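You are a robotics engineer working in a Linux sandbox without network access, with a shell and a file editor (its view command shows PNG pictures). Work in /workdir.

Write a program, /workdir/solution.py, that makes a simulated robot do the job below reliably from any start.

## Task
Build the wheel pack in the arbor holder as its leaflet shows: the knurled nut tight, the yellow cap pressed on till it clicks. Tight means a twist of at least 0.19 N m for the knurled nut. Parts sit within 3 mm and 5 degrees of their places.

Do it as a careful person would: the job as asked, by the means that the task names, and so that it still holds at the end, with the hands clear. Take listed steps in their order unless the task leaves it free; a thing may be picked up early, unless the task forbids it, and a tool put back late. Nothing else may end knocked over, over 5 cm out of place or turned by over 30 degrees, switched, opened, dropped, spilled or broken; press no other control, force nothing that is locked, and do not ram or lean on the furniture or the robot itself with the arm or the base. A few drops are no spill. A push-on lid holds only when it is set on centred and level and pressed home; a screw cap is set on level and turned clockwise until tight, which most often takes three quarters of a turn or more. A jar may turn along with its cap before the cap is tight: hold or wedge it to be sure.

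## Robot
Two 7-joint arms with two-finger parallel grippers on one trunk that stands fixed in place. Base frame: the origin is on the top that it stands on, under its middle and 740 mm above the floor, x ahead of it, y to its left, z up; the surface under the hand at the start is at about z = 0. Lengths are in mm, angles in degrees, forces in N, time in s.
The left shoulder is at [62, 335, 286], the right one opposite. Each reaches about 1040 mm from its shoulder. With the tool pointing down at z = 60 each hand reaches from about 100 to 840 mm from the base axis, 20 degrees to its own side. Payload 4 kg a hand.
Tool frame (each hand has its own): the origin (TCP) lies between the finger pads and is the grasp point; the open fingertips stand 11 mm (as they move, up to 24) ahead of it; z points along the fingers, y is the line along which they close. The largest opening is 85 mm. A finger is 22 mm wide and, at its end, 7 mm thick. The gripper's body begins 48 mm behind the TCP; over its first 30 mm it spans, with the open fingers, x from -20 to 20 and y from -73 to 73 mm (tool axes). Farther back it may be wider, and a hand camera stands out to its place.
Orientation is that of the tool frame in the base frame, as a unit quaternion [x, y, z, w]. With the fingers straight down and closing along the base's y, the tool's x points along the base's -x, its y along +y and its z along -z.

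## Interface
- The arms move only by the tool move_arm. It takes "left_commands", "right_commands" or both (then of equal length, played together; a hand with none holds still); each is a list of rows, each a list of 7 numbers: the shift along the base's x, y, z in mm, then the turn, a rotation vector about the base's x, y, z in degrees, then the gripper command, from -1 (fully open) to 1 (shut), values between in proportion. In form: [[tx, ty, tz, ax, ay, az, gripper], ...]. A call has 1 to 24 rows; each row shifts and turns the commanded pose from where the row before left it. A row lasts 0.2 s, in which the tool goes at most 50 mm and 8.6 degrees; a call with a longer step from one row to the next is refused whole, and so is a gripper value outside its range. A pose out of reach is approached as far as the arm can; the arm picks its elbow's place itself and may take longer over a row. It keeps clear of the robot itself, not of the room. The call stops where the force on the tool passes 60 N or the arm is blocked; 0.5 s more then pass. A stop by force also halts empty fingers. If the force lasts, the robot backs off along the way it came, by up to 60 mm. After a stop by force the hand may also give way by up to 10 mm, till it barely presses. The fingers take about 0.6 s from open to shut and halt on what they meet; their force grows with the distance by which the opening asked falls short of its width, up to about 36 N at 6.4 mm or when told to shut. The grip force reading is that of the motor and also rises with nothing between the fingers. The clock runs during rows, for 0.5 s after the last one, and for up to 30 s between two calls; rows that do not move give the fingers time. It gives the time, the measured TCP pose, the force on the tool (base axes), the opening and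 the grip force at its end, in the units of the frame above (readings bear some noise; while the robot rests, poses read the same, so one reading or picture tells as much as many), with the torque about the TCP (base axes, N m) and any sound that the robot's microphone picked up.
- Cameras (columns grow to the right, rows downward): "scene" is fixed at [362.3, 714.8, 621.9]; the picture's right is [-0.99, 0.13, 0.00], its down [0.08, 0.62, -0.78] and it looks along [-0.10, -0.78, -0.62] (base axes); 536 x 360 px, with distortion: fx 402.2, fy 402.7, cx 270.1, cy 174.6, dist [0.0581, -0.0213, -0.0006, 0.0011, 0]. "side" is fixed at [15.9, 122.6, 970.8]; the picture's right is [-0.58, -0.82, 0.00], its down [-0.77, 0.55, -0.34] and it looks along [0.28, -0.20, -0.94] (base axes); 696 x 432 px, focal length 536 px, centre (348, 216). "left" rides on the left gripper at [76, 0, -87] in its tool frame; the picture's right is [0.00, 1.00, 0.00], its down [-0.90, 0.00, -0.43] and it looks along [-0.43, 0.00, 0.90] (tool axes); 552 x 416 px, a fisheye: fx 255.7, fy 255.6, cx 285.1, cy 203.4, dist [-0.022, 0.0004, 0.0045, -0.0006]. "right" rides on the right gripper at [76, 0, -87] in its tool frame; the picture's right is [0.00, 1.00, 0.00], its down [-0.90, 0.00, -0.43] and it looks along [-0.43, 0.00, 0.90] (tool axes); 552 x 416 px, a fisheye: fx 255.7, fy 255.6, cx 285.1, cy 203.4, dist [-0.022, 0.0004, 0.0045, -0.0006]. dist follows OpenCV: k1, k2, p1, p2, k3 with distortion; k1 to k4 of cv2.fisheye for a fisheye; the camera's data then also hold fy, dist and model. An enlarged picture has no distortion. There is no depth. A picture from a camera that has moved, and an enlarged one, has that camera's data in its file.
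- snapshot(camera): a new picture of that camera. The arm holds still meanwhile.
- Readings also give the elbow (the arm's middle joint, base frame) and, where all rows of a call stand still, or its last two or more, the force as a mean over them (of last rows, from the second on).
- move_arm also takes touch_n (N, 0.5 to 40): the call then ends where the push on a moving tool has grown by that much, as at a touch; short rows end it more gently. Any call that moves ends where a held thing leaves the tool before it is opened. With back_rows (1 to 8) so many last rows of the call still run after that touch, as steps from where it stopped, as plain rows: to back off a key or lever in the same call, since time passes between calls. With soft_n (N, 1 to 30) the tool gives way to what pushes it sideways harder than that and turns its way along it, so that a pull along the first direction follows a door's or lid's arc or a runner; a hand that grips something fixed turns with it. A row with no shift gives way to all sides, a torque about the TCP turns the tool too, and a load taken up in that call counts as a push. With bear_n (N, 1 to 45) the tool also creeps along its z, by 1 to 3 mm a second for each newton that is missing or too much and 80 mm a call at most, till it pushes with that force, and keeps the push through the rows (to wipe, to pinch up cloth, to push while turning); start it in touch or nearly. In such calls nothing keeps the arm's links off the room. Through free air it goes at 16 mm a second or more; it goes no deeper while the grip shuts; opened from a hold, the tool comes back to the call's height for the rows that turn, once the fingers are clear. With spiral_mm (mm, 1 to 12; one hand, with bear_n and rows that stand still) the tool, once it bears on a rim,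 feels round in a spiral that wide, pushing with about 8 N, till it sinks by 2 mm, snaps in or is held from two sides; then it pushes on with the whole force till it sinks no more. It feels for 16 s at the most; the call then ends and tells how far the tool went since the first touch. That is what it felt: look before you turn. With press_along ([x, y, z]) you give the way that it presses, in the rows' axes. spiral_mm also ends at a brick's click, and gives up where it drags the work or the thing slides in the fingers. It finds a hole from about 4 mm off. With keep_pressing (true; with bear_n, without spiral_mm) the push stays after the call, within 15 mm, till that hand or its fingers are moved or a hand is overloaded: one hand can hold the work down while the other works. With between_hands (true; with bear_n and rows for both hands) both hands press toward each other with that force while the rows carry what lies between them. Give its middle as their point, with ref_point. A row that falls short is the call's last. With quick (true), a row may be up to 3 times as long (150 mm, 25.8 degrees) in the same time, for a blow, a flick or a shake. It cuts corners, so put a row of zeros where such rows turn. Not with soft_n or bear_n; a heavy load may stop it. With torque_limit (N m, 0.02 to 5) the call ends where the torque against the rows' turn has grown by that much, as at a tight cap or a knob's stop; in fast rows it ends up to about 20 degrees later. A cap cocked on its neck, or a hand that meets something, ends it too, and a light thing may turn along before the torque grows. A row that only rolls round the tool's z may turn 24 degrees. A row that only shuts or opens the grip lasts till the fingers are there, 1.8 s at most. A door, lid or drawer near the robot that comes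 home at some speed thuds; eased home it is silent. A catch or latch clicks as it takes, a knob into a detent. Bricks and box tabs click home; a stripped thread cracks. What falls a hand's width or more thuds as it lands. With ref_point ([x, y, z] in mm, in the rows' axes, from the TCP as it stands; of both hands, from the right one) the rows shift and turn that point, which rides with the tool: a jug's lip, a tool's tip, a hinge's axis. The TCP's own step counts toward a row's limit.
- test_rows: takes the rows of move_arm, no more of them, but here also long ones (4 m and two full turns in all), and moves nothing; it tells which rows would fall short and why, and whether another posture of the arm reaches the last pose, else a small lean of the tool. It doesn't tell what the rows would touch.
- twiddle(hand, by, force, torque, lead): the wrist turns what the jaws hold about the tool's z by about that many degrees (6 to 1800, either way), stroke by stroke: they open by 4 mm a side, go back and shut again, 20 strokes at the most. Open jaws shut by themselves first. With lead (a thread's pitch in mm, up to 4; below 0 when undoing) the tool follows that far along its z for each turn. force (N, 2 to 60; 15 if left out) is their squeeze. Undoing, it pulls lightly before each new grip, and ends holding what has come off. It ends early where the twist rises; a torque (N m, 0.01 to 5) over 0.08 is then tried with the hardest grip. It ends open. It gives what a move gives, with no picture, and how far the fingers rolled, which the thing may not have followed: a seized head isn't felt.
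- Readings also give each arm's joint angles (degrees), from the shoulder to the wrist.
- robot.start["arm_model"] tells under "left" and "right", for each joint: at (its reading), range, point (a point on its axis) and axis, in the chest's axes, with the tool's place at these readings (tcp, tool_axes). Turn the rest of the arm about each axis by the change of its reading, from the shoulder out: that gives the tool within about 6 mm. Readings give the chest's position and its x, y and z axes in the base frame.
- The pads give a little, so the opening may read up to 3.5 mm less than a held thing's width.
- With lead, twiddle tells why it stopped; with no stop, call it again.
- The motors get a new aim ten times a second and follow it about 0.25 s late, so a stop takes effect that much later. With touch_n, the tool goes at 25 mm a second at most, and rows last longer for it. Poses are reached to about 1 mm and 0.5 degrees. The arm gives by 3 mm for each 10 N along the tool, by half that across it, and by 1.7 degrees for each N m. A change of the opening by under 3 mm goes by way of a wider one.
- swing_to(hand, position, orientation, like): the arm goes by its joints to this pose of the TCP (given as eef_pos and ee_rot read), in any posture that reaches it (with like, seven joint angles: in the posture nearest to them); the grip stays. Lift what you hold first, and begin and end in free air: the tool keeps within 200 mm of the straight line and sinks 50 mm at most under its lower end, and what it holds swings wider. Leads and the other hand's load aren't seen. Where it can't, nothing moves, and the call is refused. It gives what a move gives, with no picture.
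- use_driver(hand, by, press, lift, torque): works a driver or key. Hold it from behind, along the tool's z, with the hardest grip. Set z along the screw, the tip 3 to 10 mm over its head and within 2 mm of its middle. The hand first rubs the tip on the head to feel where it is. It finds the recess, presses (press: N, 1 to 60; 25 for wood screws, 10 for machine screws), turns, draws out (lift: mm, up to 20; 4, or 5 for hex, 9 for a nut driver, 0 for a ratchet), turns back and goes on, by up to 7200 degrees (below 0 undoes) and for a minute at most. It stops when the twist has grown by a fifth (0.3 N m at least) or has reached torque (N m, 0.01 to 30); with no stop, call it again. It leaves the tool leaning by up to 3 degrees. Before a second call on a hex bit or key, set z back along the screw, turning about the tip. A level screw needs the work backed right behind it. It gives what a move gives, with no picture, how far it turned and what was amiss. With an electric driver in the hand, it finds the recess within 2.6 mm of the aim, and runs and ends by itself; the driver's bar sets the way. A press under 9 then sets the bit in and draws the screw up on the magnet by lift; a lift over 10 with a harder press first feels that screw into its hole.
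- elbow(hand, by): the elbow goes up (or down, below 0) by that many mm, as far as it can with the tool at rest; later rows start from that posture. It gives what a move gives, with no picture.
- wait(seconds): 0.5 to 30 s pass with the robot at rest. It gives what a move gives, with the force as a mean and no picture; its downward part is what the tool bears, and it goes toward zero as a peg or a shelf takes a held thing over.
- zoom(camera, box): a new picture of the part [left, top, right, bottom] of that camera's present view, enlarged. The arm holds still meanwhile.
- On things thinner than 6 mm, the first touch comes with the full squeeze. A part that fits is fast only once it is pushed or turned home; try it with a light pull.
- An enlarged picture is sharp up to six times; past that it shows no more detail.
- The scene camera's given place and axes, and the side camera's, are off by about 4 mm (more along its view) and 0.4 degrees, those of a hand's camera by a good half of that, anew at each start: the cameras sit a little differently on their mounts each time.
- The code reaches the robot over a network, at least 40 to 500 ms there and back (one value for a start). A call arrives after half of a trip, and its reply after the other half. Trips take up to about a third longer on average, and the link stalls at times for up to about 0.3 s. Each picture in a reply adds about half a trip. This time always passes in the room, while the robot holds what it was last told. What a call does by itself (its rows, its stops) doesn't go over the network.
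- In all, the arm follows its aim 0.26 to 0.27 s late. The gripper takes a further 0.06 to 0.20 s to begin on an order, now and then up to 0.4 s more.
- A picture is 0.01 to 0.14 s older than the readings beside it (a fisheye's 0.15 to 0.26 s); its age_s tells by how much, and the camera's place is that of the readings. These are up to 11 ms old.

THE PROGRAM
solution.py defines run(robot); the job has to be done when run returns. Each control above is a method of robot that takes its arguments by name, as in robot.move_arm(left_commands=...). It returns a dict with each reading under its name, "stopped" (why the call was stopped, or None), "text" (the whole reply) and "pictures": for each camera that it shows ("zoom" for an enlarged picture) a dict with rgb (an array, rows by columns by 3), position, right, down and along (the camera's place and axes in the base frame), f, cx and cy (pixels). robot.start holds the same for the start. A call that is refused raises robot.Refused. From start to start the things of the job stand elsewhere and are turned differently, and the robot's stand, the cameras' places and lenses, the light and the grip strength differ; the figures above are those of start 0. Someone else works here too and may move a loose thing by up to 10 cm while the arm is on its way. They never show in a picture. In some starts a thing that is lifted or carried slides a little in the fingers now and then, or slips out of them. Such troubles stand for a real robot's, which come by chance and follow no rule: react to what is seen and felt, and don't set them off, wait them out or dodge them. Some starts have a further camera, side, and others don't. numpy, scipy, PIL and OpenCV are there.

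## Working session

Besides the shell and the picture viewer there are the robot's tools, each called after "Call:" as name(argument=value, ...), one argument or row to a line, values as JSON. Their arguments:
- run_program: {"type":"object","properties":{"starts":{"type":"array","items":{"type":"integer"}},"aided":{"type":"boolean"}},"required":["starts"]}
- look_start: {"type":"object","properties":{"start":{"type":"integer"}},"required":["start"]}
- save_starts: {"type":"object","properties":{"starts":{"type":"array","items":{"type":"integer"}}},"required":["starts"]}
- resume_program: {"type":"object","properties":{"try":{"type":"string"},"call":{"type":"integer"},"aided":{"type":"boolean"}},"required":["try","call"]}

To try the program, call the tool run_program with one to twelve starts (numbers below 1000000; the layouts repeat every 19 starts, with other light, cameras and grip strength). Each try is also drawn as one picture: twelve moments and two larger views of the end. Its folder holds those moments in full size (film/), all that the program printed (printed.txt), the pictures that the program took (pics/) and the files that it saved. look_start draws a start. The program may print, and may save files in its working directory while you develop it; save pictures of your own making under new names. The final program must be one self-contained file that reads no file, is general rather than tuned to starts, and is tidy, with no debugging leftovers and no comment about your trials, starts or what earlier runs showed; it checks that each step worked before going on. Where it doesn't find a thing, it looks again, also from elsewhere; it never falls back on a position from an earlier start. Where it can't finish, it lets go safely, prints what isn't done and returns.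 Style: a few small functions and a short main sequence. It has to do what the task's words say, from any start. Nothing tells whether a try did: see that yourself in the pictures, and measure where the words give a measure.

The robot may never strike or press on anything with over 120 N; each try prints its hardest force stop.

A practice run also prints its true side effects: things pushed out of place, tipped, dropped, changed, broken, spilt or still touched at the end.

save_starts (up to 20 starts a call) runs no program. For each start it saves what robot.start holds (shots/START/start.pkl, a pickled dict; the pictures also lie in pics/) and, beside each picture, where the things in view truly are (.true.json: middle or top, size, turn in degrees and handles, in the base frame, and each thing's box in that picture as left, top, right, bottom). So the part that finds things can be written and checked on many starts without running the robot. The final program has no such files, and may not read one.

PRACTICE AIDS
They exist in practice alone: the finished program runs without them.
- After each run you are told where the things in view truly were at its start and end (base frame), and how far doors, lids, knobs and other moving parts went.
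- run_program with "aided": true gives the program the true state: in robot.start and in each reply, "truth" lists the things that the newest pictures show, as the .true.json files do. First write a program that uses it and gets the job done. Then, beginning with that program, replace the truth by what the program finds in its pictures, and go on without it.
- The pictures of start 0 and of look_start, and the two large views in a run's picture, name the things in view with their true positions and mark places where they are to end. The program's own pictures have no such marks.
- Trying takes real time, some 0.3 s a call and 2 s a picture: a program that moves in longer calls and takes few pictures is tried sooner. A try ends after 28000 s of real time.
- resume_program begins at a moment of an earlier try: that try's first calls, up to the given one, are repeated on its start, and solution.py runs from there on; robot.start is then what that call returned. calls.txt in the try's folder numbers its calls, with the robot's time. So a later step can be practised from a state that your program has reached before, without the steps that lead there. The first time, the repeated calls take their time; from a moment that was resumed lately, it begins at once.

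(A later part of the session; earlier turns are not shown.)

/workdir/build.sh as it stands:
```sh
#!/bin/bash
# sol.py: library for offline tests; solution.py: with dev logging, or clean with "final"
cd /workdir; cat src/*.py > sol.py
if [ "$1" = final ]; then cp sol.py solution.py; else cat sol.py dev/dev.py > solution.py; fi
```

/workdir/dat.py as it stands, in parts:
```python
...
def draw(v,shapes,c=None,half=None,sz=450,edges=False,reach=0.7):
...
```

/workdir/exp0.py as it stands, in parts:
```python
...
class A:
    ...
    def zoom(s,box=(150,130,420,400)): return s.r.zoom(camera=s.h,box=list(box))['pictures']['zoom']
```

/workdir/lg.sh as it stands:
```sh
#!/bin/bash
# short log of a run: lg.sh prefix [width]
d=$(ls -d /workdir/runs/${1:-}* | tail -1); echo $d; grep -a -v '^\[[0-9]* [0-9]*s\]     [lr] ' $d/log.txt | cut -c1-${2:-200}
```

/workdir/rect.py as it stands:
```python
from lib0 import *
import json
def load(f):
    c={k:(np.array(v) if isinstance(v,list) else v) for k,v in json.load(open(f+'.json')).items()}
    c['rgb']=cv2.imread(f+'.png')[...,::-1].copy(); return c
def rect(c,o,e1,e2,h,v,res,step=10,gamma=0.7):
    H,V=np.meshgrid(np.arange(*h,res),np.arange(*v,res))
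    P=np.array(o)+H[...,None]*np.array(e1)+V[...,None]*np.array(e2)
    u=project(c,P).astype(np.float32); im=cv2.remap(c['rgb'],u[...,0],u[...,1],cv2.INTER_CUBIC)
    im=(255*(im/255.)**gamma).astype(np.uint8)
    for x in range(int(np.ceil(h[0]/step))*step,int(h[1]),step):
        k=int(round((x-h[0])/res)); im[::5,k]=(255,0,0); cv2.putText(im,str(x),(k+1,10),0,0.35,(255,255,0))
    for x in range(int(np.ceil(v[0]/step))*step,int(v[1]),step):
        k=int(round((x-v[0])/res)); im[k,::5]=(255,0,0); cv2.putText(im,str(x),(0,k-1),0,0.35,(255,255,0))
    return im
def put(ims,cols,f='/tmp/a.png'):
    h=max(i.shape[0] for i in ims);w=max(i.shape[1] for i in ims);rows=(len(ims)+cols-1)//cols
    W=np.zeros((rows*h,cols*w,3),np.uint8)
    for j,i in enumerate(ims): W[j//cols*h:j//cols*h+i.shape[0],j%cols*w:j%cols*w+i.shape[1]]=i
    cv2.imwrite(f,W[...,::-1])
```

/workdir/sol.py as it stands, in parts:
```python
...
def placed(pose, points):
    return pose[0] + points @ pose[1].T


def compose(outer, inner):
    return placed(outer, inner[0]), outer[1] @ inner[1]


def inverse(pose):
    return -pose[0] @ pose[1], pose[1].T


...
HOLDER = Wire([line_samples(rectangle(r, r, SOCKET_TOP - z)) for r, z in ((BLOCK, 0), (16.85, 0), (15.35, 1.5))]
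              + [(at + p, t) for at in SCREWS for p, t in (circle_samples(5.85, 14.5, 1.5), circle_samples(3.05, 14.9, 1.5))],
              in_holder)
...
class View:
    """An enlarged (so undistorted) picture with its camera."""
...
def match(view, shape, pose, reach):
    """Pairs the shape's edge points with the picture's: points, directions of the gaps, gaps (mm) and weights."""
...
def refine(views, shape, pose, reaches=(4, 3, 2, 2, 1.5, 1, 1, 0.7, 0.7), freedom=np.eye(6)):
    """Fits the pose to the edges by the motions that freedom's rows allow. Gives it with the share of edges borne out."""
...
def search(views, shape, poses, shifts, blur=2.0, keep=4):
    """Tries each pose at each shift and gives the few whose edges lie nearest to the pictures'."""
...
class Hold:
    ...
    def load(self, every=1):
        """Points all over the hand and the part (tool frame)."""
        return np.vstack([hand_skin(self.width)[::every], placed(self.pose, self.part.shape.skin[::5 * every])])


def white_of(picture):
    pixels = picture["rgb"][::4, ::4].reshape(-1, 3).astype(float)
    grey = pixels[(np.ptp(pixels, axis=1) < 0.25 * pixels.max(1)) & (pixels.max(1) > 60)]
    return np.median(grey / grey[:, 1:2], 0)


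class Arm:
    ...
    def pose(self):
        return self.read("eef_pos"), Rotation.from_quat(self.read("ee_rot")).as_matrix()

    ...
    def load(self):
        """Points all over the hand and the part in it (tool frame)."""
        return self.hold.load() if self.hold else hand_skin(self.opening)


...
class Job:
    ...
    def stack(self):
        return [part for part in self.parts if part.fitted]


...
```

```bash
cd /workdir; cat mont.py; python3 - <<'E'
import cv2,glob,numpy as np
fs=sorted(glob.glob('runs/018_start19/fit_*.jpg'))
print(len(fs))
E
python3 mont.py /tmp/a.png 6 300 $(ls runs/018_start19/fit_*.jpg | sed -n '1,18p')
```

```text
import sys,glob
from PIL import Image, ImageDraw
def mont(files,out,cols=4,sz=450):
    rows=(len(files)+cols-1)//cols
    W=Image.new('RGB',(cols*sz,rows*sz))
    for j,f in enumerate(files):
        im=Image.open(f).convert('RGB'); s=sz/max(im.size); im=im.resize((int(im.size[0]*s),int(im.size[1]*s)),Image.LANCZOS)
        ImageDraw.Draw(im).text((4,4),f.split('/')[-1][:-4],fill=(255,255,0)); W.paste(im,((j%cols)*sz,(j//cols)*sz))
    W.save(out)
if __name__=='__main__':
    mont(sys.argv[4:],sys.argv[1],int(sys.argv[2]),int(sys.argv[3]))
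127
```

```bash
cd /workdir; python3 mont.py /tmp/a.png 6 300 $(ls runs/018_start19/fit_*.jpg | sed -n '4,6p;12,16p' ) $(ls runs/018_start19/fit_*.jpg | sed -n '82,104p' | head -22); python3 mont.py /tmp/b.png 3 600 runs/018_start32/map_89.jpg runs/018_start19/map_92.jpg $(ls runs/018_start21/map_*.jpg | tail -1)
```

```text
(no output)
```

View /tmp/a.png

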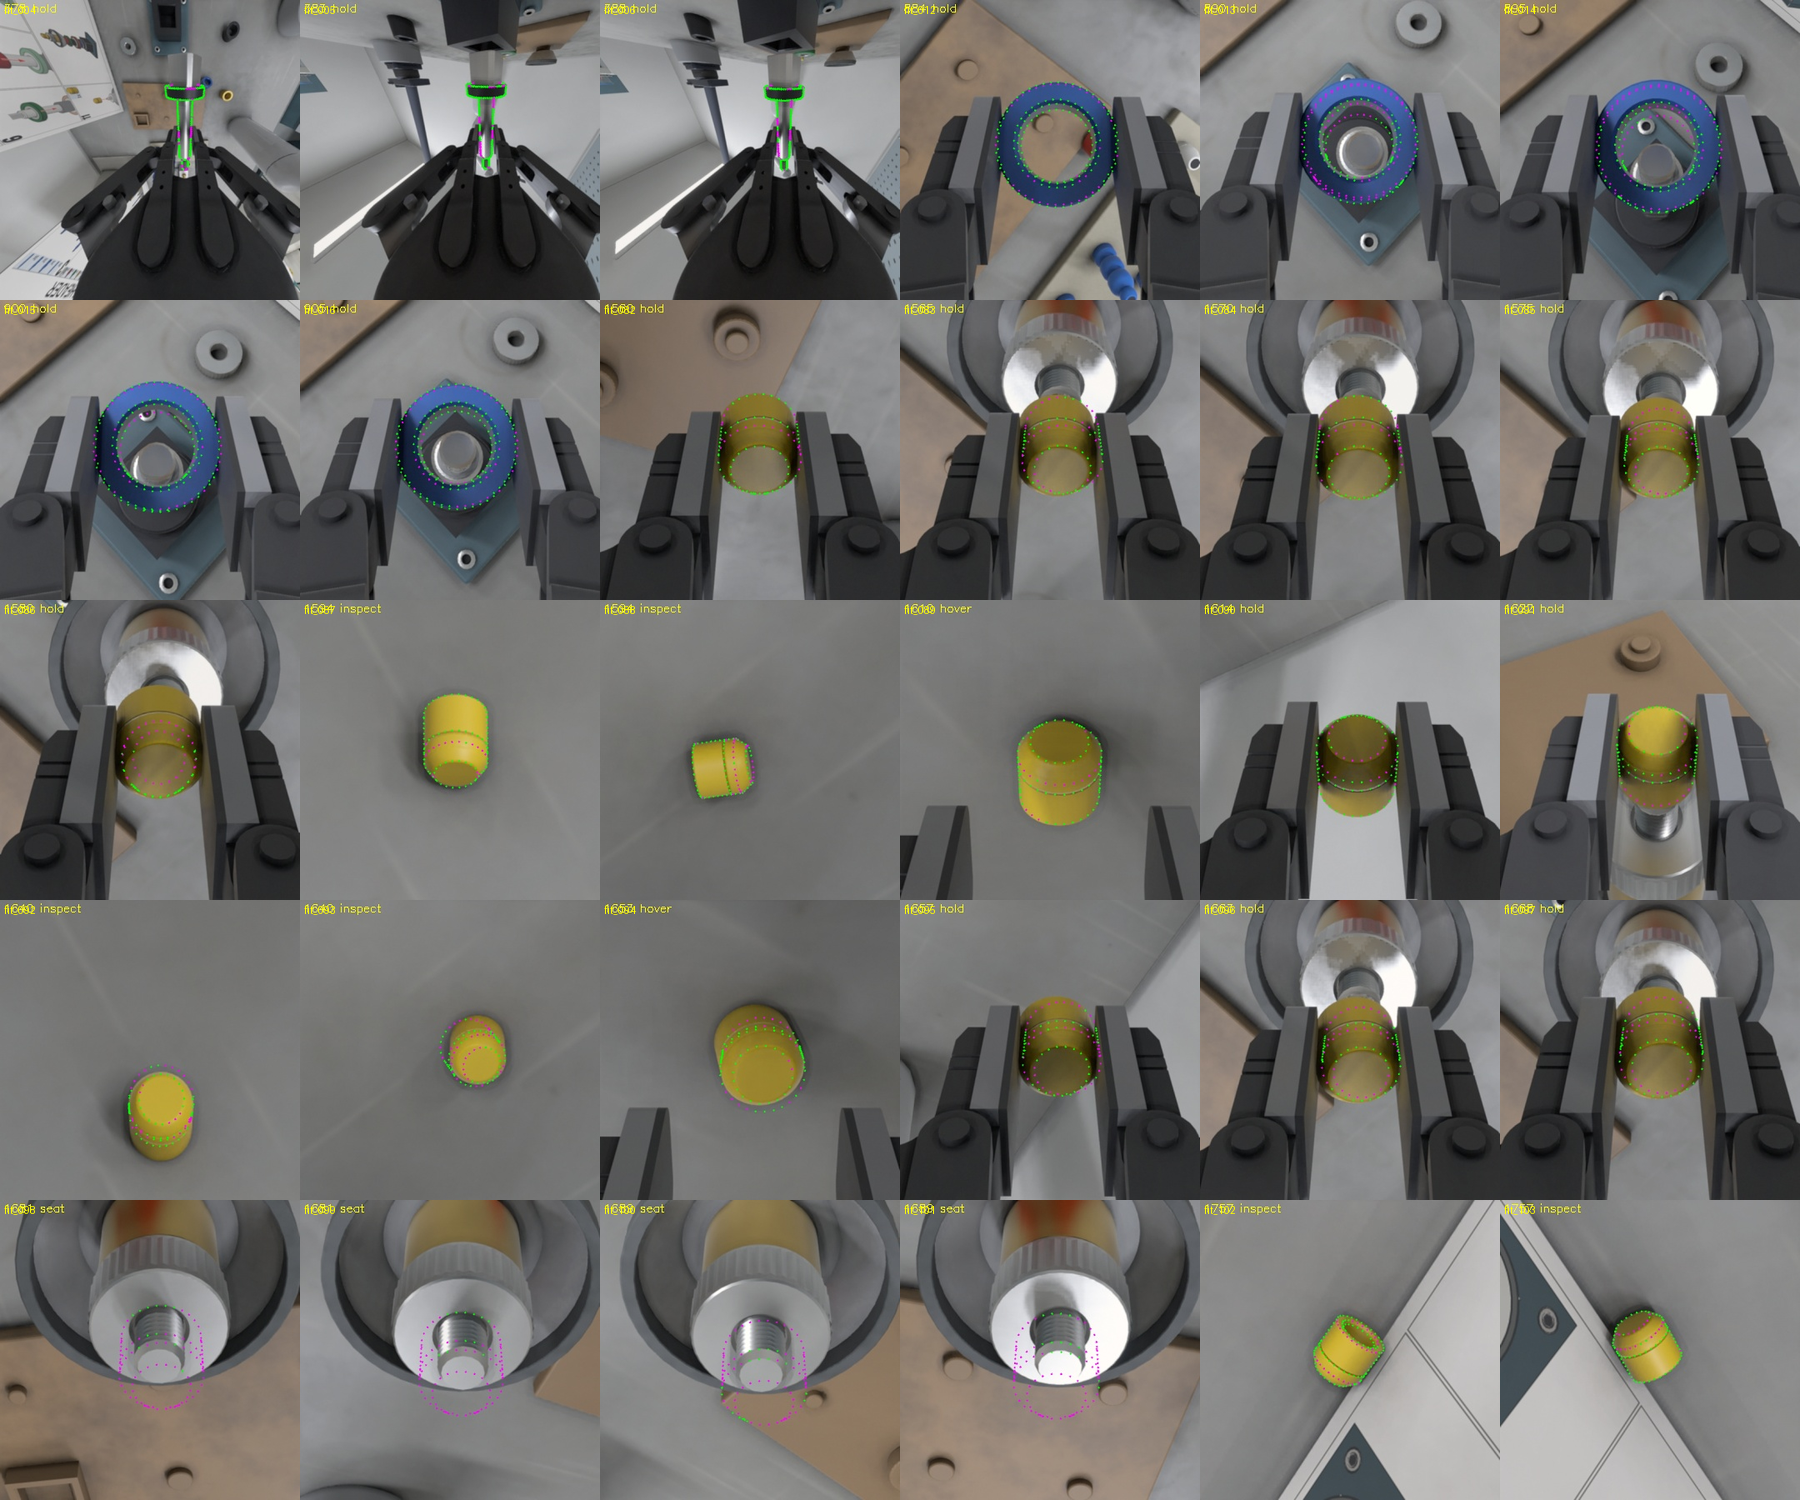

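View /tmp/b.png

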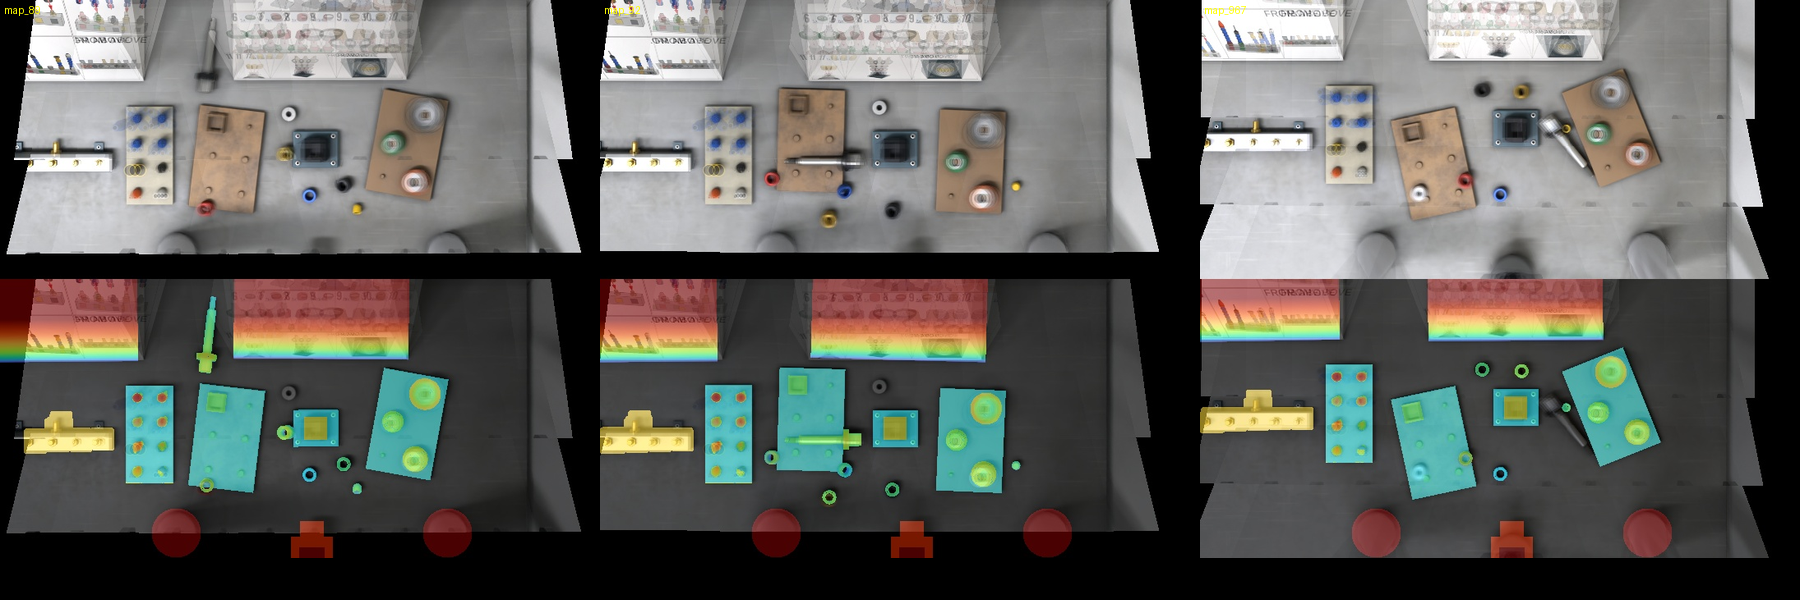

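```bash
cd /workdir; ls runs/018_start19 | grep -v '^fit_\|^state_\|^map_'; ls runs/018_start19/pics | head -12; ls runs/018_start19/pics | wc -l; f=$(ls runs/018_start19/pics/*.json | sed -n 40p); echo $f; cat $f; sed -n '884,892p' runs/018_start19/calls.txt | cut -c1-400; du -sh runs/018*; cat tr.py
```

```text
calls.txt
film
film.png
lens.pkl
log.txt
pics
printed.txt
solution.py
000_left.json
000_left.png
000_right.json
000_right.png
000_scene.json
000_scene.png
000_side.json
000_side.png
014_zoom.json
014_zoom.png
017_zoom.json
017_zoom.png
1244
runs/018_start19/pics/1073_zoom.json
{"position": [166.5, 164.4, 351.1], "right": [0.6427, 0.7661, 0.0018], "down": [0.5565, -0.4683, 0.6863], "along": [0.5267, -0.44, -0.7273], "f": 2059.2, "cx": 280.7, "cy": 475.7, "age_s": 0.242}884 1675.5 s zoom
885 1676.9 s move_arm
886 1683.8 s swing_to
887 1690.7 s swing_to
888 1692.6 s move_arm
889 1693.9 s wait
890 1694.1 s zoom
891 1695.7 s move_arm
892 1696.9 s swing_to
252M	runs/018_start19
161M	runs/018_start21
93M	runs/018_start25
75M	runs/018_start32
import json,glob
def truth(i):
    d={}
    for f in sorted(glob.glob(f'/workdir/shots/{i}/pics/*.true.json')):
        for t in json.load(open(f))['things']:
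            k=t['name']
            if k in d and d[k]['centre']!=t['centre']: k=k+str(t['centre'])
            d[k]=t
    return d
if __name__=='__main__':
    for i in range(19):
        print('---',i)
        for k,t in sorted(truth(i).items()):
            if 'carton' in k: continue
            print('  %-24s'%k[:24],[int(x) for x in t['centre']],[int(x) for x in t['size']],int(t['yaw']),t['tilt'],[int(x) for x in t['foot_top_z']],{a:b for a,b in t.items() if a not in('name','centre','size','yaw','tilt','foot_top_z','box')} or '')
```

```bash
cd /workdir; grep -a -A22 '^\[548 1121s\] plan arbor' runs/018_start32/log.txt | cut -c1-260; echo; grep -a -A12 '^\[653 1387s\] gripped' runs/018_start32/log.txt | cut -c1-260
```

```text
[548 1121s] plan arbor left cost 9.1 lean -110 tcp [ 10.1 -17.4  26.7] open 31.8 z [ 19. -44. -88.] x [-98.  -4. -19.] 8.0s
[549 1137s]     l move_ 3x[0. 0. 0. 0. 0. 0.]  [395.0, -7.0, 286.5] F [-0.5, 0.1, -0.5] M [0.01, 0.02, 0.0] w 31.5   
[550 1140s]     l swing   [446.1, 134.4, 245.0] F [-0.6, -0.4, -0.1] M [0.04, -0.05, -0.02] w 31.5 [  26   26    2   86   -4   76 -138]  
[551 1142s]     l swing   [511.4, 280.6, 271.5] F [-0.1, 0.1, -0.2] M [-0.01, 0.0, 0.0] w 31.5 [ -11   17    2  100  -33   61 -151]  
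[552 1151s]     l move_ 7x[  -0.1   -0.7 -198.2    0.1    0.2    0.1]  [511.2, 280.4, 72.7] F [-1.3, 0.2, 0.4] M [0.0, -0.06, -0.04] w 31.5   
[555 1156s]     l move_ 7x[  3.4  -8.  -12.9   0.   -0.3   0. ]  [514.5, 271.9, 60.6] F [-1.0, 0.8, 0.1] M [0.01, -0.01, -0.01] w 31.5   
[556 1158s]     l move_ 6x[  2.5  -5.2 -11.9   0.1   0.1   0.1]  [516.8, 266.1, 47.8] F [0.5, 0.1, -0.2] M [-0.01, 0.0, 0.02] w 31.5   
[557 1160s]     l move_ 5x[ 2.4 -4.6 -9.7  0.1  0.1  0.1]  [519.9, 261.5, 39.5] F [-0.1, -0.3, -0.2] M [0.0, -0.02, 0.0] w 31.5   
[558 1161s]     l move_ 1x[-0.7  0.  -1.4  0.1 -0.  -0.4]  [518.9, 262.0, 37.4] F [0.3, 0.4, -0.3] M [0.02, -0.02, 0.02] w 31.5   
[559 1163s]     l move_ 3x[0. 0. 0. 0. 0. 0.]  [519.1, 261.4, 38.0] F [0.3, -2.3, 1.5] M [-0.06, -0.08, 0.02] w 19.8   
[559 1163s] gripped hover score 0.63 shift [ 0.4 -1.   0. ]
[560 1165s]     l move_ 6x[ 0.  0. 20.  0.  0.  0.]  [518.7, 261.7, 56.8] F [0.6, 0.1, -6.3] M [0.07, -0.06, 0.01] w 19.8   
[561 1168s]     l move_ 9x[  0.    0.  132.1   0.    0.    0. ]  [519.2, 261.6, 186.7] F [0.3, -0.4, -0.1] M [0.0, -0.02, 0.0] w 0.0  STOP stopped in row 9 (left hand): the held thing left the tool; the commanded pose is now the  
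[561 1168s] measure_hold FAILED the arbor slipped out
[561 1168s] pick FAILED the arbor slipped out
[561 1168s] fit FAILED the arbor slipped out
[561 1168s] free_hand arbor
[562 1169s]     l move_ 1x[0.  0.  2.2 0.  0.  0. ]  [519.6, 261.9, 188.6] F [0.0, -0.3, 0.2] M [-0.02, 0.0, -0.02] w 0.0   
[563 1171s]     l move_ 3x[0. 0. 0. 0. 0. 0.]  [519.6, 261.8, 188.5] F [0.8, -0.7, 0.3] M [0.01, -0.04, 0.02] w 31.9   
[564 1173s]     l move_ 6x[ 0.   0.  82.6  0.   0.   0. ]  [517.6, 261.7, 272.0] F [0.1, -0.3, 0.1] M [0.01, 0.0, -0.02] w 31.9   
[564 1173s] ===== fit arbor real 1255s mem 775
[565 1176s]     l move_ 3x[0. 0. 0. 0. 0. 0.]  [517.8, 261.7, 271.5] F [0.4, -0.8, 0.3] M [0.0, 0.03, -0.03] w 85.2   
[566 1178s]     l swing   [299.9, 74.5, 290.8] F [-0.7, 0.8, 0.9] M [0.03, 0.0, 0.0] w 85.2 [  28   -2   -7  114  -15   55 -128]  

[653 1387s] gripped hover score 0.66 shift [ 0.5 -1.   0. ]
[654 1389s]     l move_ 6x[ 0.  0. 20.  0.  0.  0.]  [527.0, 224.3, 56.5] F [1.2, 0.2, -6.5] M [0.08, -0.04, -0.01] w 19.4   
[655 1392s]     l move_ 9x[  0.    0.  130.6   0.    0.    0. ]  [526.4, 224.4, 186.7] F [-0.3, 0.1, -6.0] M [0.09, -0.03, 0.02] w 19.4   
[657 1393s] hold [31.9 -0.2 11.1] axis [-92.6  -0.2  37.7] score 0.48 change 1.8 [554.4 213.8 164. ] tilt 98.9 yaw 60.2 TRUE [554.0, 216.0, 167.0] 97 67.0
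[657 1393s] fit FAILED the arbor needs another grip
[657 1393s] free_hand arbor
[658 1395s]     l move_ 1x[0.  0.  3.9 0.  0.  0. ]  [526.6, 224.9, 191.0] F [-1.4, 0.1, -6.2] M [0.03, 0.0, -0.03] w 19.4   
[658 1395s] free_hand FAILED the left arm finds no free way
[658 1395s] free_hand arbor
[659 1396s]     l move_ 1x[0. 0. 0. 0. 0. 0.]  [526.5, 224.9, 190.9] F [-0.2, 0.4, -5.3] M [0.08, -0.03, -0.01] w 19.4   
[659 1396s] free_hand FAILED the left arm finds no free way
[659 1396s] free_hand None
[660 1398s]     r move_ 1x[0. 0. 0. 0. 0. 0.]  [430.1, -329.7, 869.5] F [-1.2, -0.3, -0.4] M [-0.01, 0.0, 0.02] w 85.4   
```

```bash
cd /workdir; ls runs/018_start19/pics | grep -v zoom | grep json | sed 's/.*_//' | sort | uniq -c; grep -c zoom runs/018_start19/calls.txt; ls runs/018_start19/pics/*zoom.png | wc -l; head -16 runs/018_start19/calls.txt; ls runs/018_start19/pics | grep png | sort -n | head -14;  ls runs/018_start19/pics | grep png | sort -n | tail -3; tail -3 runs/018_start19/calls.txt; for r in runs/01[1-8]*; do echo $r $(grep -ac '\] hold' $r/log.txt) $(ls $r/pics | grep -c zoom.png) $(grep -c zoom $r/calls.txt); done
```

```text
      1 left.json
      1 right.json
      1 scene.json
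      1 side.json
618
618
1 8.2 s swing_to
2 9.6 s swing_to
3 12.7 s swing_to
4 17.4 s swing_to
5 22.1 s swing_to
6 23.1 s swing_to
7 26.2 s swing_to
8 29.7 s swing_to
9 30.9 s wait
10 31.2 s zoom
11 33.3 s swing_to
12 34.6 s wait
13 34.8 s zoom
14 44.8 s swing_to
15 46.0 s wait
16 46.3 s zoom
000_left.png
000_right.png
000_scene.png
000_side.png
014_zoom.png
017_zoom.png
021_zoom.png
025_zoom.png
029_zoom.png
037_zoom.png
041_zoom.png
045_zoom.png
049_zoom.png
052_zoom.png
2447_zoom.png
2451_zoom.png
2455_zoom.png
2381 4767.4 s swing_to
2382 4770.6 s swing_to
2383 4771.6 s move_arm
runs/011_start1 12 12
runs/012_start1 1 26 26
runs/013_start1 20 82 89
runs/014_start1 0 0 89
runs/015_start1 2 8 97
runs/016_start1 5 11 100
runs/017_start20 1 1
runs/017_start21 1 1
runs/017_start24 1 1
runs/017_start27 1 1
runs/017_start30 1 1
runs/017_start37 1 1
runs/018_start19 35 618 618
runs/018_start21 8 431 431
runs/018_start25 23 158 158
runs/018_start32 2 194 194grep: runs/011_start1/log.txt: No such file or directory
grep: runs/017_start20/log.txt: No such file or directory
grep: runs/017_start21/log.txt: No such file or directory
grep: runs/017_start24/log.txt: No such file or directory
grep: runs/017_start27/log.txt: No such file or directory
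grep: runs/017_start30/log.txt: No such file or directory
grep: runs/017_start37/log.txt: No such file or directory
```

```bash
cd /workdir; ./build.sh; cat > rp.py <<'E'
# offline access to a run's zoom pictures: Run(dir).view(call), .tool(call), .lines(regex)
import re,glob,json,pickle,os,numpy as np,cv2
from PIL import Image
from sol import *
import sol
from dat import draw
np.set_printoptions(suppress=True,precision=1,linewidth=220)
def arr(s): return np.array([float(x) for x in re.findall(r'-?\d+\.?\d*',s)])
class Run:
    def __init__(s,d):
        s.d=d=glob.glob(f'/workdir/runs/{d}*')[0]; s.name=os.path.basename(d)
        calls=[int(l.split()[0]) for l in open(d+'/calls.txt') if l.split()[-1]=='zoom']
        fs=sorted(glob.glob(d+'/pics/*zoom.png'),key=lambda f:int(os.path.basename(f).split('_')[0]))
        s.file=dict(zip(calls[-len(fs):],fs)) if len(fs)<=len(calls) else None
        s.log=[(int(m[1]),m[2]) for m in (re.match(r'\[(\d+) \d+s\] (.*)',l) for l in open(d+'/log.txt',errors='ignore')) if m]
        s.lens=pickle.load(open(d+'/lens.pkl','rb')); s.white={k:white_of(v) for k,v in s.lens.items()}
        sts=sorted(glob.glob(d+'/state_*.pkl'),key=lambda f:int(f.split('_')[-1][:-4])); s.states={int(f.split('_')[-1][:-4]):f for f in sts}
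        st=pickle.load(open(sts[0],'rb')); s.arm={a['side']:a for a in st['arms']}; s.holder=st['holder']
    def side(s,n):
        l=[t for k,t in s.log if k<=n and t.startswith('    ') and t[4] in 'lr'][-1]; return 'left' if l[4]=='l' else 'right'
    def pic(s,n):
        f=s.file[n]; p=json.load(open(f[:-3]+'json')); p['rgb']=np.array(Image.open(f).convert('RGB')); return p
    def view(s,n):
        h=s.side(n); v=View(s.pic(n),s.white[h],s.arm[h]['mount']); v.n=n; return v
    def before(s,n,k): return [s.view(c) for c in sorted(c for c in s.file if c<=n)[-k:]]
    def tool(s,n): return compose(s.view(n).given,inverse(s.arm[s.side(n)]['camera']))
    def lines(s,rx): return [(k,t) for k,t in s.log if re.match(rx,t)]
    def state(s,n): return pickle.load(open(s.states[max(k for k in s.states if k<=n)],'rb'))
    def survey(s,n):
        # the overview pictures that precede call n
        cs=sorted(c for c in s.file if c<=n); out=[]
        for c in cs[::-1]:
            if json.load(open(s.file[c][:-3]+'json'))['f']>600 or (out and any(c<=k<out[-1] and not t.startswith('    ') for k,t in s.log)): break
            out.append(c)
        return [s.view(c) for c in out[::-1]]
def true_of(t):
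    m=re.search(r'TRUE \[(.*?)\] (\d+) ([\d.]+)',t); return (arr(m[1]),float(m[2]),float(m[3])) if m else None
def tiles(ims,cols,out='/tmp/a.png'):
    ims=list(ims); ims+=[0*ims[0]]*(-len(ims)%cols); Image.fromarray(np.vstack([np.hstack(ims[i:i+cols]) for i in range(0,len(ims),cols)])).save(out)
E
cat > t23.py <<'E'
from rp import *
for r in ('013_start1','018_start19','018_start21','018_start25','018_start32'):
    R=Run(r); print('##',r); name=None
    for k,t in R.log:
        if t.startswith('plan ') and 'cost' in t: name=t.split(' cost')[0][5:]; pl=t.split('cost')[1][:40]
        if t.startswith('gripped'): print(' ',name,pl)
        if t.startswith('hold') and k in R.file:
            T=true_of(t); tl=R.tool(k); last=[x for c,x in R.log if c<=k and x.startswith('    ') and x[4] in 'lr'][-1]
            eef=arr(re.search(r'\[([-\d.]+, [-\d.]+, [-\d.]+)\] F',last)[1])
            print('    ',k,'true in tool',placed(inverse(tl),T[0]),'tilt',T[1],'| est',t[5:t.index('score')+11],'| cam-eef',(tl[0]-eef)@tl[1])
E
python3 t23.py
```

```text
## 013_start1Traceback (most recent call last):
  File "/workdir/t23.py", line 10, in <module>
    print('    ',k,'true in tool',placed(inverse(tl),T[0]),'tilt',T[1],'| est',t[5:t.index('score')+11],'| cam-eef',(tl[0]-eef)@tl[1])
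                                                     ~^^^
TypeError: 'NoneType' object is not subscriptable
```

```bash
cd /workdir; sed -i "s/for r in ('013_start1',/for r in (/" t23.py; python3 t23.py; ./lg.sh 013 | grep hold | head -3
```

```text
## 018_start19
[132 238s] hold [  0.    0.4 116.5] axis [  -0.2   -0.  -100. ] score 0.62 change 1.0
[140 253s] hold [ -1.9  -0.9 120.7] axis [   0.1    0.1 -100. ] score 0.49 change 4.8
[148 270s] hold [ -0.2  -0.  117.2] axis [   0.1   -0.2 -100. ] score 0.49 change 4.1Traceback (most recent call last):
  File "/workdir/t23.py", line 10, in <module>
    print('    ',k,'true in tool',placed(inverse(tl),T[0]),'tilt',T[1],'| est',t[5:t.index('score')+11],'| cam-eef',(tl[0]-eef)@tl[1])
                                                     ~^^^
TypeError: 'NoneType' object is not subscriptable
```

```bash
cd /workdir; sed -i "s/t.startswith('hold')/t.startswith('hold ')/" t23.py; python3 t23.py
```

```text
## 018_start19
  arbor left  9.3 lean -90 tcp [ 18.6 -10.7  60. ] op
     378 true in tool [ 6.2  1.7 21.6] tilt 90.0 | est [59.3 -0.3 25.4] axis [-100.     0.3   -2. ] score 0.61  | cam-eef [-0.8 -1.5  0.2]
     383 true in tool [ 4.6  1.9 23.3] tilt 1.0 | est [61.5 -0.4 23.4] axis [-100.     0.1   -1.9] score 0.60  | cam-eef [ 1.  -1.4 -1.7]
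     388 true in tool [ 3.9  1.5 23.3] tilt 1.0 | est [61.6 -0.3 23.1] axis [-100.    -0.1   -1.7] score 0.62  | cam-eef [ 1.  -1.6 -2. ]
  blue spacer left  2.7 lean 40 tcp [-9.4 -0.  18.7] open 4
     884 true in tool [-2.8  0.7 19.9] tilt 34.0 | est [-5.5  0.3 19.5] axis [ 65.5   0.2 -75.6] score 0.63  | cam-eef [-1.2 -0.8 -0.3]
     890 true in tool [-4.6  2.1 19. ] tilt 1.0 | est [-9.1 -0.4 25.7] axis [ 75.   -0.  -66.1] score 0.31  | cam-eef [ 1.  -1.8  0.2]
     895 true in tool [-4.6  1.9 18.9] tilt 8.0 | est [-7.7 -0.1 23.8] axis [ 71.3   0.1 -70.1] score 0.36  | cam-eef [ 0.6 -1.9  0.3]
     900 true in tool [-4.2  1.6 19. ] tilt 6.0 | est [-3.9 -0.4 19.8] axis [ 68.7  -0.1 -72.7] score 0.59  | cam-eef [ 0.5 -1.4  0.1]
     905 true in tool [-4.7  1.7 19.5] tilt 3.0 | est [-3.9 -0.8 20.1] axis [ 64.2  -0.  -76.7] score 0.63  | cam-eef [ 0.7 -1.9  0.3]
  wide wheel left  2.2 lean 40 tcp [-6.5 -0.   7.7] open 7
     949 true in tool [ 2.4 -0.2 11.1] tilt 1.0 | est [0.  0.9 9.7] axis [ 64.4   0.  -76.5] score 0.68  | cam-eef [-1.1  0.  -0.2]
     957 true in tool [0.4 1.1 9.3] tilt 0.0 | est [ 0.9 -0.4 10.8] axis [ 57.   -0.1 -82.2] score 0.30  | cam-eef [ 0.9 -1.5  0.5]
     962 true in tool [0.2 1.3 9.2] tilt 6.0 | est [ 2.1 -0.6 10.8] axis [ 63.5  -0.  -77.3] score 0.60  | cam-eef [ 1.1 -1.6  0.4]
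  black spacer left  2.1 lean -0 tcp [ 0.   0.  23.6] open 4
     1094 true in tool [ 2.7  1.2 22.9] tilt 0.0 | est [-0.  -0.6 23. ] axis [  -0.2   -0.  -100. ] score 0.65  | cam-eef [-0.8 -2.  -0.1]
     1099 true in tool [ 1.5  2.3 22.9] tilt 0.0 | est [ 0.6 -1.  23. ] axis [  -0.1    0.  -100. ] score 0.62  | cam-eef [-0.5 -2.1 -0.3]
  narrow wheel left  1.2 lean -0 tcp [ 0.   0.  16.2] open 6
     1135 true in tool [ 1.3  2.4 16. ] tilt 1.0 | est [-0.5 -0.8 15.7] axis [   0.5   -0.  -100. ] score 0.61  | cam-eef [-0.6 -1.5  0.4]
     1140 true in tool [ 0.7  2.7 15.7] tilt 1.0 | est [ 0.  -1.1 15.9] axis [   0.7   -0.  -100. ] score 0.65  | cam-eef [-0.1 -2.2 -0.1]
  red spacer right  2.4 lean 48 tcp [-10.9  -0.   21.8] ope
     1179 true in tool [-9.7  1.1 21.2] tilt 30.0 | est [-9.1 -0.7 22.1] axis [ 73.7   0.1 -67.6] score 0.80  | cam-eef [-0.  -0.9 -0.7]
     1186 true in tool [-8.7  0.9 22.2] tilt 0.0 | est [-10.1  -0.7  21.2] axis [ 74.7  -0.3 -66.5] score 0.65  | cam-eef [-0.8 -0.9 -0.9]
  cup wheel left  0.4 lean -0 tcp [ 0.   0.  19.8] open 8
     1231 true in tool [ 2.5  0.6 19.6] tilt 0.0 | est [-0.8  0.4 20.7] axis [   2.8    0.  -100. ] score 0.46  | cam-eef [-1.  -0.6 -0.4]
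     1236 true in tool [ 1.6  2.4 19.6] tilt 1.0 | est [-0.3 -1.3 21. ] axis [   3.1    0.  -100. ] score 0.44  | cam-eef [-0.6 -2.4 -0.4]
  brass bush right  0.9 lean -0 tcp [ 0.   0.  19.6] open 4
     1277 true in tool [ 1.5 -0.1 18.4] tilt 0.0 | est [ 0.3 -0.3 18.4] axis [   0.1    0.  -100. ] score 0.65  | cam-eef [-1.6 -0.4  0.2]
  brass bush right  0.1 lean -0 tcp [ 0.   0.  19.6] open 4
     1304 true in tool [-1.   0.7 20.1] tilt 0.0 | est [-0.9 -0.9 20.1] axis [   0.5    0.  -100. ] score 0.72  | cam-eef [-0.4 -0.9 -0.3]
     1309 true in tool [-0.9  1.2 19.4] tilt 0.0 | est [-1.  -1.1 20.5] axis [   0.5    0.  -100. ] score 0.69  | cam-eef [-0.6 -1.3  0. ]
  knurled nut right  0.3 lean -0 tcp [ 0.   0.  19.4] open 4
     1488 true in tool [ 1.   1.2 19.9] tilt 0.0 | est [-0.3 -0.8 19.6] axis [   2.    0. -100.] score 0.54  | cam-eef [-1.2 -1.   0.2]
     1493 true in tool [ 1.   1.2 19.9] tilt 0.0 | est [ 1.  -0.9 18.9] axis [   1.     0.1 -100. ] score 0.60  | cam-eef [-0.4 -0.8 -0.3]
  yellow cap left  1.3 lean -0 tcp [ 0.   0.  20.5] open 3
     1560 true in tool [ 1.8  1.8 22.3] tilt 0.0 | est [-0.4 -0.5 21.8] axis [   2.2   -0.  -100. ] score 0.48  | cam-eef [-0.6 -1.8  0.3]
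     1565 true in tool [ 0.6  2.4 21.9] tilt 3.0 | est [-2.5  0.  25.2] axis [  6.2   0.1 -99.8] score 0.32  | cam-eef [-0.2 -2.4 -0.6]
     1570 true in tool [ 1.3  1.9 22.1] tilt 5.0 | est [ 0.2 -0.7 21.6] axis [  8.2   0.  -99.7] score 0.41  | cam-eef [-0.3 -2.2 -0.5]
     1575 true in tool [ 0.8  2.1 22.4] tilt 6.0 | est [-9.7 -0.5 33.6] axis [ 18.2  -0.1 -98.3] score 0.32  | cam-eef [-0.5 -2.5 -0.5]
     1580 true in tool [ 1.1  2.4 22. ] tilt 12.0 | est [-23.3  -1.   47.3] axis [ 65.6   0.2 -75.5] score 0.37  | cam-eef [-0.3 -2.2 -0.7]
  yellow cap left  5.4 lean 70 tcp [-20.2  -0.   12.3] ope
     1614 true in tool [-7.7  1.8 22.4] tilt 90.0 | est [-5.3 -0.4 22.2] axis [ 95.9   0.  -28.4] score 0.50  | cam-eef [ 1.4 -1.7 -0.9]
     1622 true in tool [-5.9  1.  23.3] tilt 1.0 | est [-8.2  0.2 21.8] axis [ 93.9  -0.1 -34.5] score 0.48  | cam-eef [-0.8 -1.  -1.9]
  yellow cap left  1.4 lean 15 tcp [-4.  -0.  19.9] open 3
## 018_start21
  arbor left  0.8 lean 15 tcp [ -4.   -0.  114.9] ope
     110 true in tool [-13.7  -0.6  59.1] tilt 0.0 | est [-27.7   0.8 114.8] axis [ 27.   -0.1 -96.3] score 0.62  | cam-eef [ 0.7 -0.2  1. ]
     116 true in tool [-6.5  2.1 61.4] tilt 8.0 | est [-22.4  -0.  130.5] axis [ 12.1  -0.  -99.3] score 0.51  | cam-eef [-0.7 -1.5 -0.9]
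     122 true in tool [-8.1  1.1 60.3] tilt 0.0 | est [-19.9  -0.  138.9] axis [ 19.8   0.3 -98. ] score 0.43  | cam-eef [ 1.3 -1.  -0.4]
     128 true in tool [-5.8  1.8 60.6] tilt 4.0 | est [-19.3  -0.2 132.1] axis [  9.1   0.  -99.6] score 0.41  | cam-eef [-0.7 -1.6 -0.5]
     134 true in tool [-8.7  1.2 60.9] tilt 1.0 | est [-15.3  -0.  121. ] axis [ 12.8  -0.  -99.2] score 0.48  | cam-eef [ 1.4 -0.9 -0.2]
  arbor left  0.0 lean -0 tcp [  0.    0.  115.4] ope
     164 true in tool [-2.2  1.6 61.2] tilt 0.0 | est [ -0.3  -1.  118.9] axis [  -2.    -0.2 -100. ] score 0.50  | cam-eef [ 1.2 -2.   0.6]
     169 true in tool [-1.8  2.  60.4] tilt 1.0 | est [  0.2  -1.2 117.6] axis [  -0.7   -0.  -100. ] score 0.62  | cam-eef [ 0.8 -2.1  0.1]
## 018_start25
  arbor right  10.9 lean 100 tcp [-13.2   7.6  -2.7] o
     110 true in tool [25.6 -0.  68. ] tilt 150.0 | est [-13.    0.6   8.3] axis [ 99.1   0.  -13.5] score 0.23  | cam-eef [-0.9  0.2  0.1]
  arbor right  5.4 lean 80 tcp [-10.6  18.3  29.7] ope
     212 true in tool [29.1 -0.8 15.9] tilt 97.0 | est [-26.1  -0.2  26.9] axis [ 98.6   0.2 -16.4] score 0.44  | cam-eef [0.2 0.6 0.3]
     218 true in tool [29.2 -1.3 16. ] tilt 1.0 | est [-26.3   1.3  27.8] axis [ 98.1  -0.1 -19.3] score 0.44  | cam-eef [-0.   1.8  0.4]
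  blue spacer left  3.3 lean 40 tcp [-9.4 -0.  21.7] open 4
     257 true in tool [-5.9  1.2 21.4] tilt 26.0 | est [-5.6 -0.7 21.3] axis [ 66.6  -0.1 -74.6] score 0.72  | cam-eef [-0.5 -1.3  0.6]
     262 true in tool [-5.2 -0.3 21.8] tilt 3.0 | est [-6.7  0.7 21.9] axis [ 63.1  -0.  -77.5] score 0.62  | cam-eef [-1.2 -0.  -0.4]
  wide wheel left  2.3 lean 40 tcp [-6.5 -0.  10.7] open 7
     309 true in tool [-1.1 -0.5 12. ] tilt 0.0 | est [-2.2  0.8 12.3] axis [ 64.5   0.1 -76.4] score 0.68  | cam-eef [-0.3  0.5  0.5]
     317 true in tool [ 0.1  2.1 12.5] tilt 1.0 | est [-3.1 -1.2 11.5] axis [ 67.8   0.3 -73.5] score 0.45  | cam-eef [-2.3 -1.9 -0.5]
  black spacer right  1.6 lean -0 tcp [ 0.   0.  23.6] open 4
     449 true in tool [ 1.3 -0.2 23.5] tilt 0.0 | est [-0.3 -0.7 23.6] axis [   0.5    0.  -100. ] score 0.62  | cam-eef [-0.8  0.3  0.2]
     454 true in tool [ 1.4 -1.5 23.6] tilt 0.0 | est [-0.6  0.1 23.6] axis [   0.7   -0.1 -100. ] score 0.67  | cam-eef [-1.1  1.  -0.5]
  narrow wheel left  1.7 lean 15 tcp [-3.1 -0.  15.7] open 6
     495 true in tool [ 3.3  0.2 16.2] tilt 1.0 | est [ 0.2  0.7 15.6] axis [ 27.3  -0.1 -96.2] score 0.64  | cam-eef [-2.3  0.   0.3]
     500 true in tool [ 3.  -0.3 16.3] tilt 1.0 | est [-0.   0.5 15.7] axis [ 27.1  -0.2 -96.3] score 0.68  | cam-eef [-2.1 -0.  -0.9]
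  red spacer right  6.1 lean 30 tcp [-10.3  -0.   20.9] ope
     541 true in tool [-0.2  0.3 24.3] tilt 1.0 | est [-1.9 -0.9 24. ] axis [ 49.8  -0.  -86.7] score 0.64  | cam-eef [-0.7 -0.1 -0.1]
     546 true in tool [-1.3 -0.3 23.9] tilt 0.0 | est [-0.9 -0.8 24.2] axis [ 48.9   0.1 -87.2] score 0.67  | cam-eef [ 0.3  0.3 -0.6]
  cup wheel right  0.4 lean -0 tcp [ 0.   0.  19.8] open 8
     587 true in tool [ 1.8 -1.4 19.7] tilt 0.0 | est [-0.1  0.  19.8] axis [   1.7   -0.  -100. ] score 0.38  | cam-eef [-0.9  1.2  0.1]
     592 true in tool [ 2.1 -1.1 20. ] tilt 1.0 | est [-0.8 -0.3 20.7] axis [   1.5    0.  -100. ] score 0.40  | cam-eef [-1.3  0.8 -0.3]
  brass bush right  0.9 lean -0 tcp [ 0.   0.  19.6] open 4
     627 true in tool [ 0.7  0.6 19.5] tilt 0.0 | est [-0.6 -1.  19.7] axis [  -0.1   -0.2 -100. ] score 0.71  | cam-eef [-0.6  0.1  0.1]
     632 true in tool [ 0.7  0.2 19.2] tilt 1.0 | est [-0.6 -0.6 19.7] axis [  -0.1   -0.  -100. ] score 0.73  | cam-eef [-0.8 -0.2 -0.7]
  knurled nut left  0.3 lean -0 tcp [ 0.   0.  19.4] open 4
     669 true in tool [ 3.4 -0.6 19.7] tilt 0.0 | est [ 0.5  0.6 18.2] axis [   0.8   -0.  -100. ] score 0.60  | cam-eef [-2.2  0.4  0.5]
     674 true in tool [ 3.5  0.3 18.8] tilt 1.0 | est [ 0.7  0.4 18.2] axis [   0.7   -0.  -100. ] score 0.63  | cam-eef [-2.3 -0.  -0.6]
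  yellow cap right  4.2 lean 15 tcp [-4.  -0.  19.9] open 3
     752 true in tool [-0.8 -0.2 21.1] tilt 0.0 | est [ 0.  -0.4 17.3] axis [ 32.5  -0.  -94.6] score 0.53  | cam-eef [-1.1  0.1  0.1]
  yellow cap right  1.2 lean -0 tcp [ 0.   0.  20.5] open 3
     784 true in tool [ 1.7 -2.  21.2] tilt 0.0 | est [-0.5  0.4 22.7] axis [  3.7  -0.  -99.9] score 0.49  | cam-eef [-0.9  1.4  0.5]
     789 true in tool [ 2.2 -1.2 21.4] tilt 3.0 | est [-1.4 -0.  23.2] axis [   1.2    0.1 -100. ] score 0.55  | cam-eef [-1.2  1.  -0.3]
## 018_start32
  arbor left  9.1 lean -110 tcp [ 10.1 -17.4  26.7] o
  arbor left  10.3 lean -110 tcp [18.9 -6.9 26.7] ope
     657 true in tool [-20.7  -0.5  28.2] tilt 97.0 | est [31.9 -0.2 11.1] axis [-92.6  -0.2  37.7] score 0.48  | cam-eef [-0.3  1.1 -0.3]
```

```bash
cd /workdir; cat > t24.py <<'E'
from rp import *
for r in ('018_start19','018_start21','018_start25','018_start32'):
    R=Run(r); D={'left':[],'right':[]}; last=None; it=iter(sorted(R.file))
    moves={k:t for k,t in R.log if t.startswith('    ') and t[4] in 'lr'}; ks=np.array(sorted(moves))
    for c in sorted(R.file):
        t=moves[ks[ks<c].max()]; h='left' if t[4]=='l' else 'right'
        eef=arr(re.search(r'\[([-\d.]+, [-\d.]+, [-\d.]+)\] F',t)[1]); p=json.load(open(R.file[c][:-3]+'json'))
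        A=np.stack([p[k] for k in('right','down','along')],1); D[h].append((np.array(p['position'])-eef,A))
    for h,d in D.items():
        y=np.concatenate([a for a,_ in d]); 
        for name,M in (('tool only',np.vstack([A for _,A in d])),('tool+base',np.vstack([np.c_[A,np.eye(3)] for _,A in d]))):
            x=np.linalg.lstsq(M,y,rcond=None)[0]; print(r,h,len(d),name,np.round(x,2).tolist(),'rms',np.round((M@x-y).reshape(-1,3).std(0),2).tolist())
E
python3 t24.py; cat start0/pics/000_left.json
```

```text
018_start19 left 381 tool only [-0.96, -31.36, -110.56] rms [0.48, 0.59, 0.26]
018_start19 left 381 tool+base [-0.02, -30.82, -111.24, 0.39, 1.19, -0.85] rms [0.29, 0.29, 0.25]
018_start19 right 237 tool only [-0.38, -30.56, -111.07] rms [0.38, 0.36, 0.29]
018_start19 right 237 tool+base [-0.03, -30.73, -111.42, -0.41, 0.46, -0.28] rms [0.33, 0.29, 0.27]
018_start21 left 239 tool only [-0.76, -31.49, -110.62] rms [0.48, 0.5, 0.29]
018_start21 left 239 tool+base [0.03, -30.81, -111.19, 0.46, 1.04, -0.81] rms [0.29, 0.24, 0.29]
018_start21 right 192 tool only [-0.33, -30.61, -110.99] rms [0.32, 0.27, 0.31]
018_start21 right 192 tool+base [0.01, -31.06, -111.36, -0.58, 0.34, -0.21] rms [0.32, 0.27, 0.26]
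018_start25 left 61 tool only [-0.2, -30.91, -110.47] rms [0.4, 0.32, 0.37]
018_start25 left 61 tool+base [-0.03, -31.0, -110.96, -1.05, 0.51, -0.51] rms [0.3, 0.26, 0.36]
018_start25 right 97 tool only [0.14, -30.56, -111.06] rms [0.45, 0.32, 0.35]
018_start25 right 97 tool+base [-0.01, -30.94, -111.0, -0.56, -0.51, 0.19] rms [0.38, 0.29, 0.33]
018_start32 left 108 tool only [0.59, -31.37, -110.79] rms [0.43, 0.42, 0.27]
018_start32 left 108 tool+base [0.08, -30.62, -111.52, 0.55, -0.6, -0.94] rms [0.34, 0.33, 0.28]
018_start32 right 86 tool only [-0.17, -31.26, -111.44] rms [0.36, 0.26, 0.3]
018_start32 right 86 tool+base [0.13, -30.58, -111.64, 0.6, 0.31, -0.44] rms [0.32, 0.25, 0.27]
{"position": [377.7, 80.0, 388.3], "right": [-0.0011, 1.0, 0.0014], "down": [0.9033, 0.0003, 0.429], "along": [0.429, 0.0017, -0.9033], "f": 255.7, "cx": 285.1, "cy": 203.4, "fy": 255.6, "dist": [-0.022, 0.0004, 0.0045, -0.0006], "model": "fisheye", "age_s": 0.186}
```

```bash
cd /workdir; cat > t25.py <<'E'
from rp import *
R=Run('018_start19'); st=R.state(1322)
for a in st['arms']: print({k:v for k,v in a['reading'].items() if 'ee' in k and a['side'] in k})
moves={k:t for k,t in R.log if t.startswith('    ') and t[4] in 'lr'}; ks=np.array(sorted(moves)); G={}
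for c in sorted(R.file):
    t=moves[ks[ks<c].max()]; eef=arr(re.search(r'\[([-\d.]+, [-\d.]+, [-\d.]+)\] F',t)[1]); p=json.load(open(R.file[c][:-3]+'json'))
    if p['f']<700 and abs(eef[1]-40)<70 and 't'!=t[4]: G.setdefault((t[4],)+tuple(np.round(eef/10).astype(int)),[]).append((c,eef))
for k,l in G.items():
    if len(l)<7: continue
    A=[];B=[]
    for c,eef in l:
        v=R.view(c); pose,s=refine([v],HOLDER,R.holder,reaches=(2,1.5,1,1,1),freedom=np.eye(6)[:2])
        d=v.given[0]-eef-v.given[1]@[0,-30.8,-111.2]; A.append(pose[0]); B.append(pose[0]-d)
    print(k,len(l),'cam',np.round(np.mean(A,0),2).tolist(),np.round(np.std(A,0),2).tolist(),'eef',np.round(np.mean(B,0),2).tolist(),np.round(np.std(B,0),2).tolist(),round(s,2))
E
python3 t25.py
```

```text
{'right_eef_pos': [360.3, 24.1, 291.3], 'right_ee_rot': [0.973, -0.172, -0.154, -0.026]}
{'left_eef_pos': [430.1, 330.1, 870.0], 'left_ee_rot': [0.795, -0.001, 0.607, 0.0]}
('r', np.int64(25), np.int64(-1), np.int64(30)) 7 cam [314.55, 40.73, 0.0] [0.11, 0.09, 0.0] eef [314.58, 40.24, 0.26] [0.21, 0.2, 0.26] 0.24
('r', np.int64(25), np.int64(10), np.int64(30)) 7 cam [314.51, 40.79, 0.0] [0.12, 0.16, 0.0] eef [314.9, 40.35, -0.06] [0.16, 0.28, 0.25] 0.21
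('r', np.int64(40), np.int64(10), np.int64(30)) 7 cam [314.25, 40.72, 0.0] [0.15, 0.19, 0.0] eef [315.18, 40.04, 0.12] [0.64, 0.28, 0.36] 0.5
('l', np.int64(40), np.int64(10), np.int64(30)) 10 cam [315.15, 41.73, 0.0] [0.19, 0.11, 0.0] eef [314.71, 40.3, 0.7] [0.17, 0.24, 0.19] 0.46
('l', np.int64(25), np.int64(10), np.int64(30)) 10 cam [315.23, 41.44, 0.0] [0.1, 0.11, 0.0] eef [314.55, 40.27, 0.93] [0.37, 0.13, 0.26] 0.22
('l', np.int64(25), np.int64(-1), np.int64(30)) 8 cam [315.33, 41.41, 0.0] [0.11, 0.1, 0.0] eef [314.93, 39.81, 0.69] [0.4, 0.19, 0.11] 0.21
('l', np.int64(40), np.int64(-1), np.int64(30)) 10 cam [315.21, 41.64, 0.0] [0.13, 0.22, 0.0] eef [314.95, 40.53, 0.86] [0.3, 0.31, 0.2] 0.48
```

```bash
cd /workdir; cat > t26.py <<'E'
from rp import *
R=Run('018_start19'); ims=[]
for n in (1544,1594,1757):
    pose=R.state(n)['parts'][9][0]
    for v in R.before(n,2): ims.append(draw(v,[],pose[0],16,450))
for n in (1560,1614): 
    v=R.view(n); ims.append(draw(v,[],placed(R.tool(n),np.array([0,0,22. ]) if n==1560 else np.array([-6,0,22.])),16,450))
tiles(ims,4)
E
python3 t26.py
```

```text
(no output)
```

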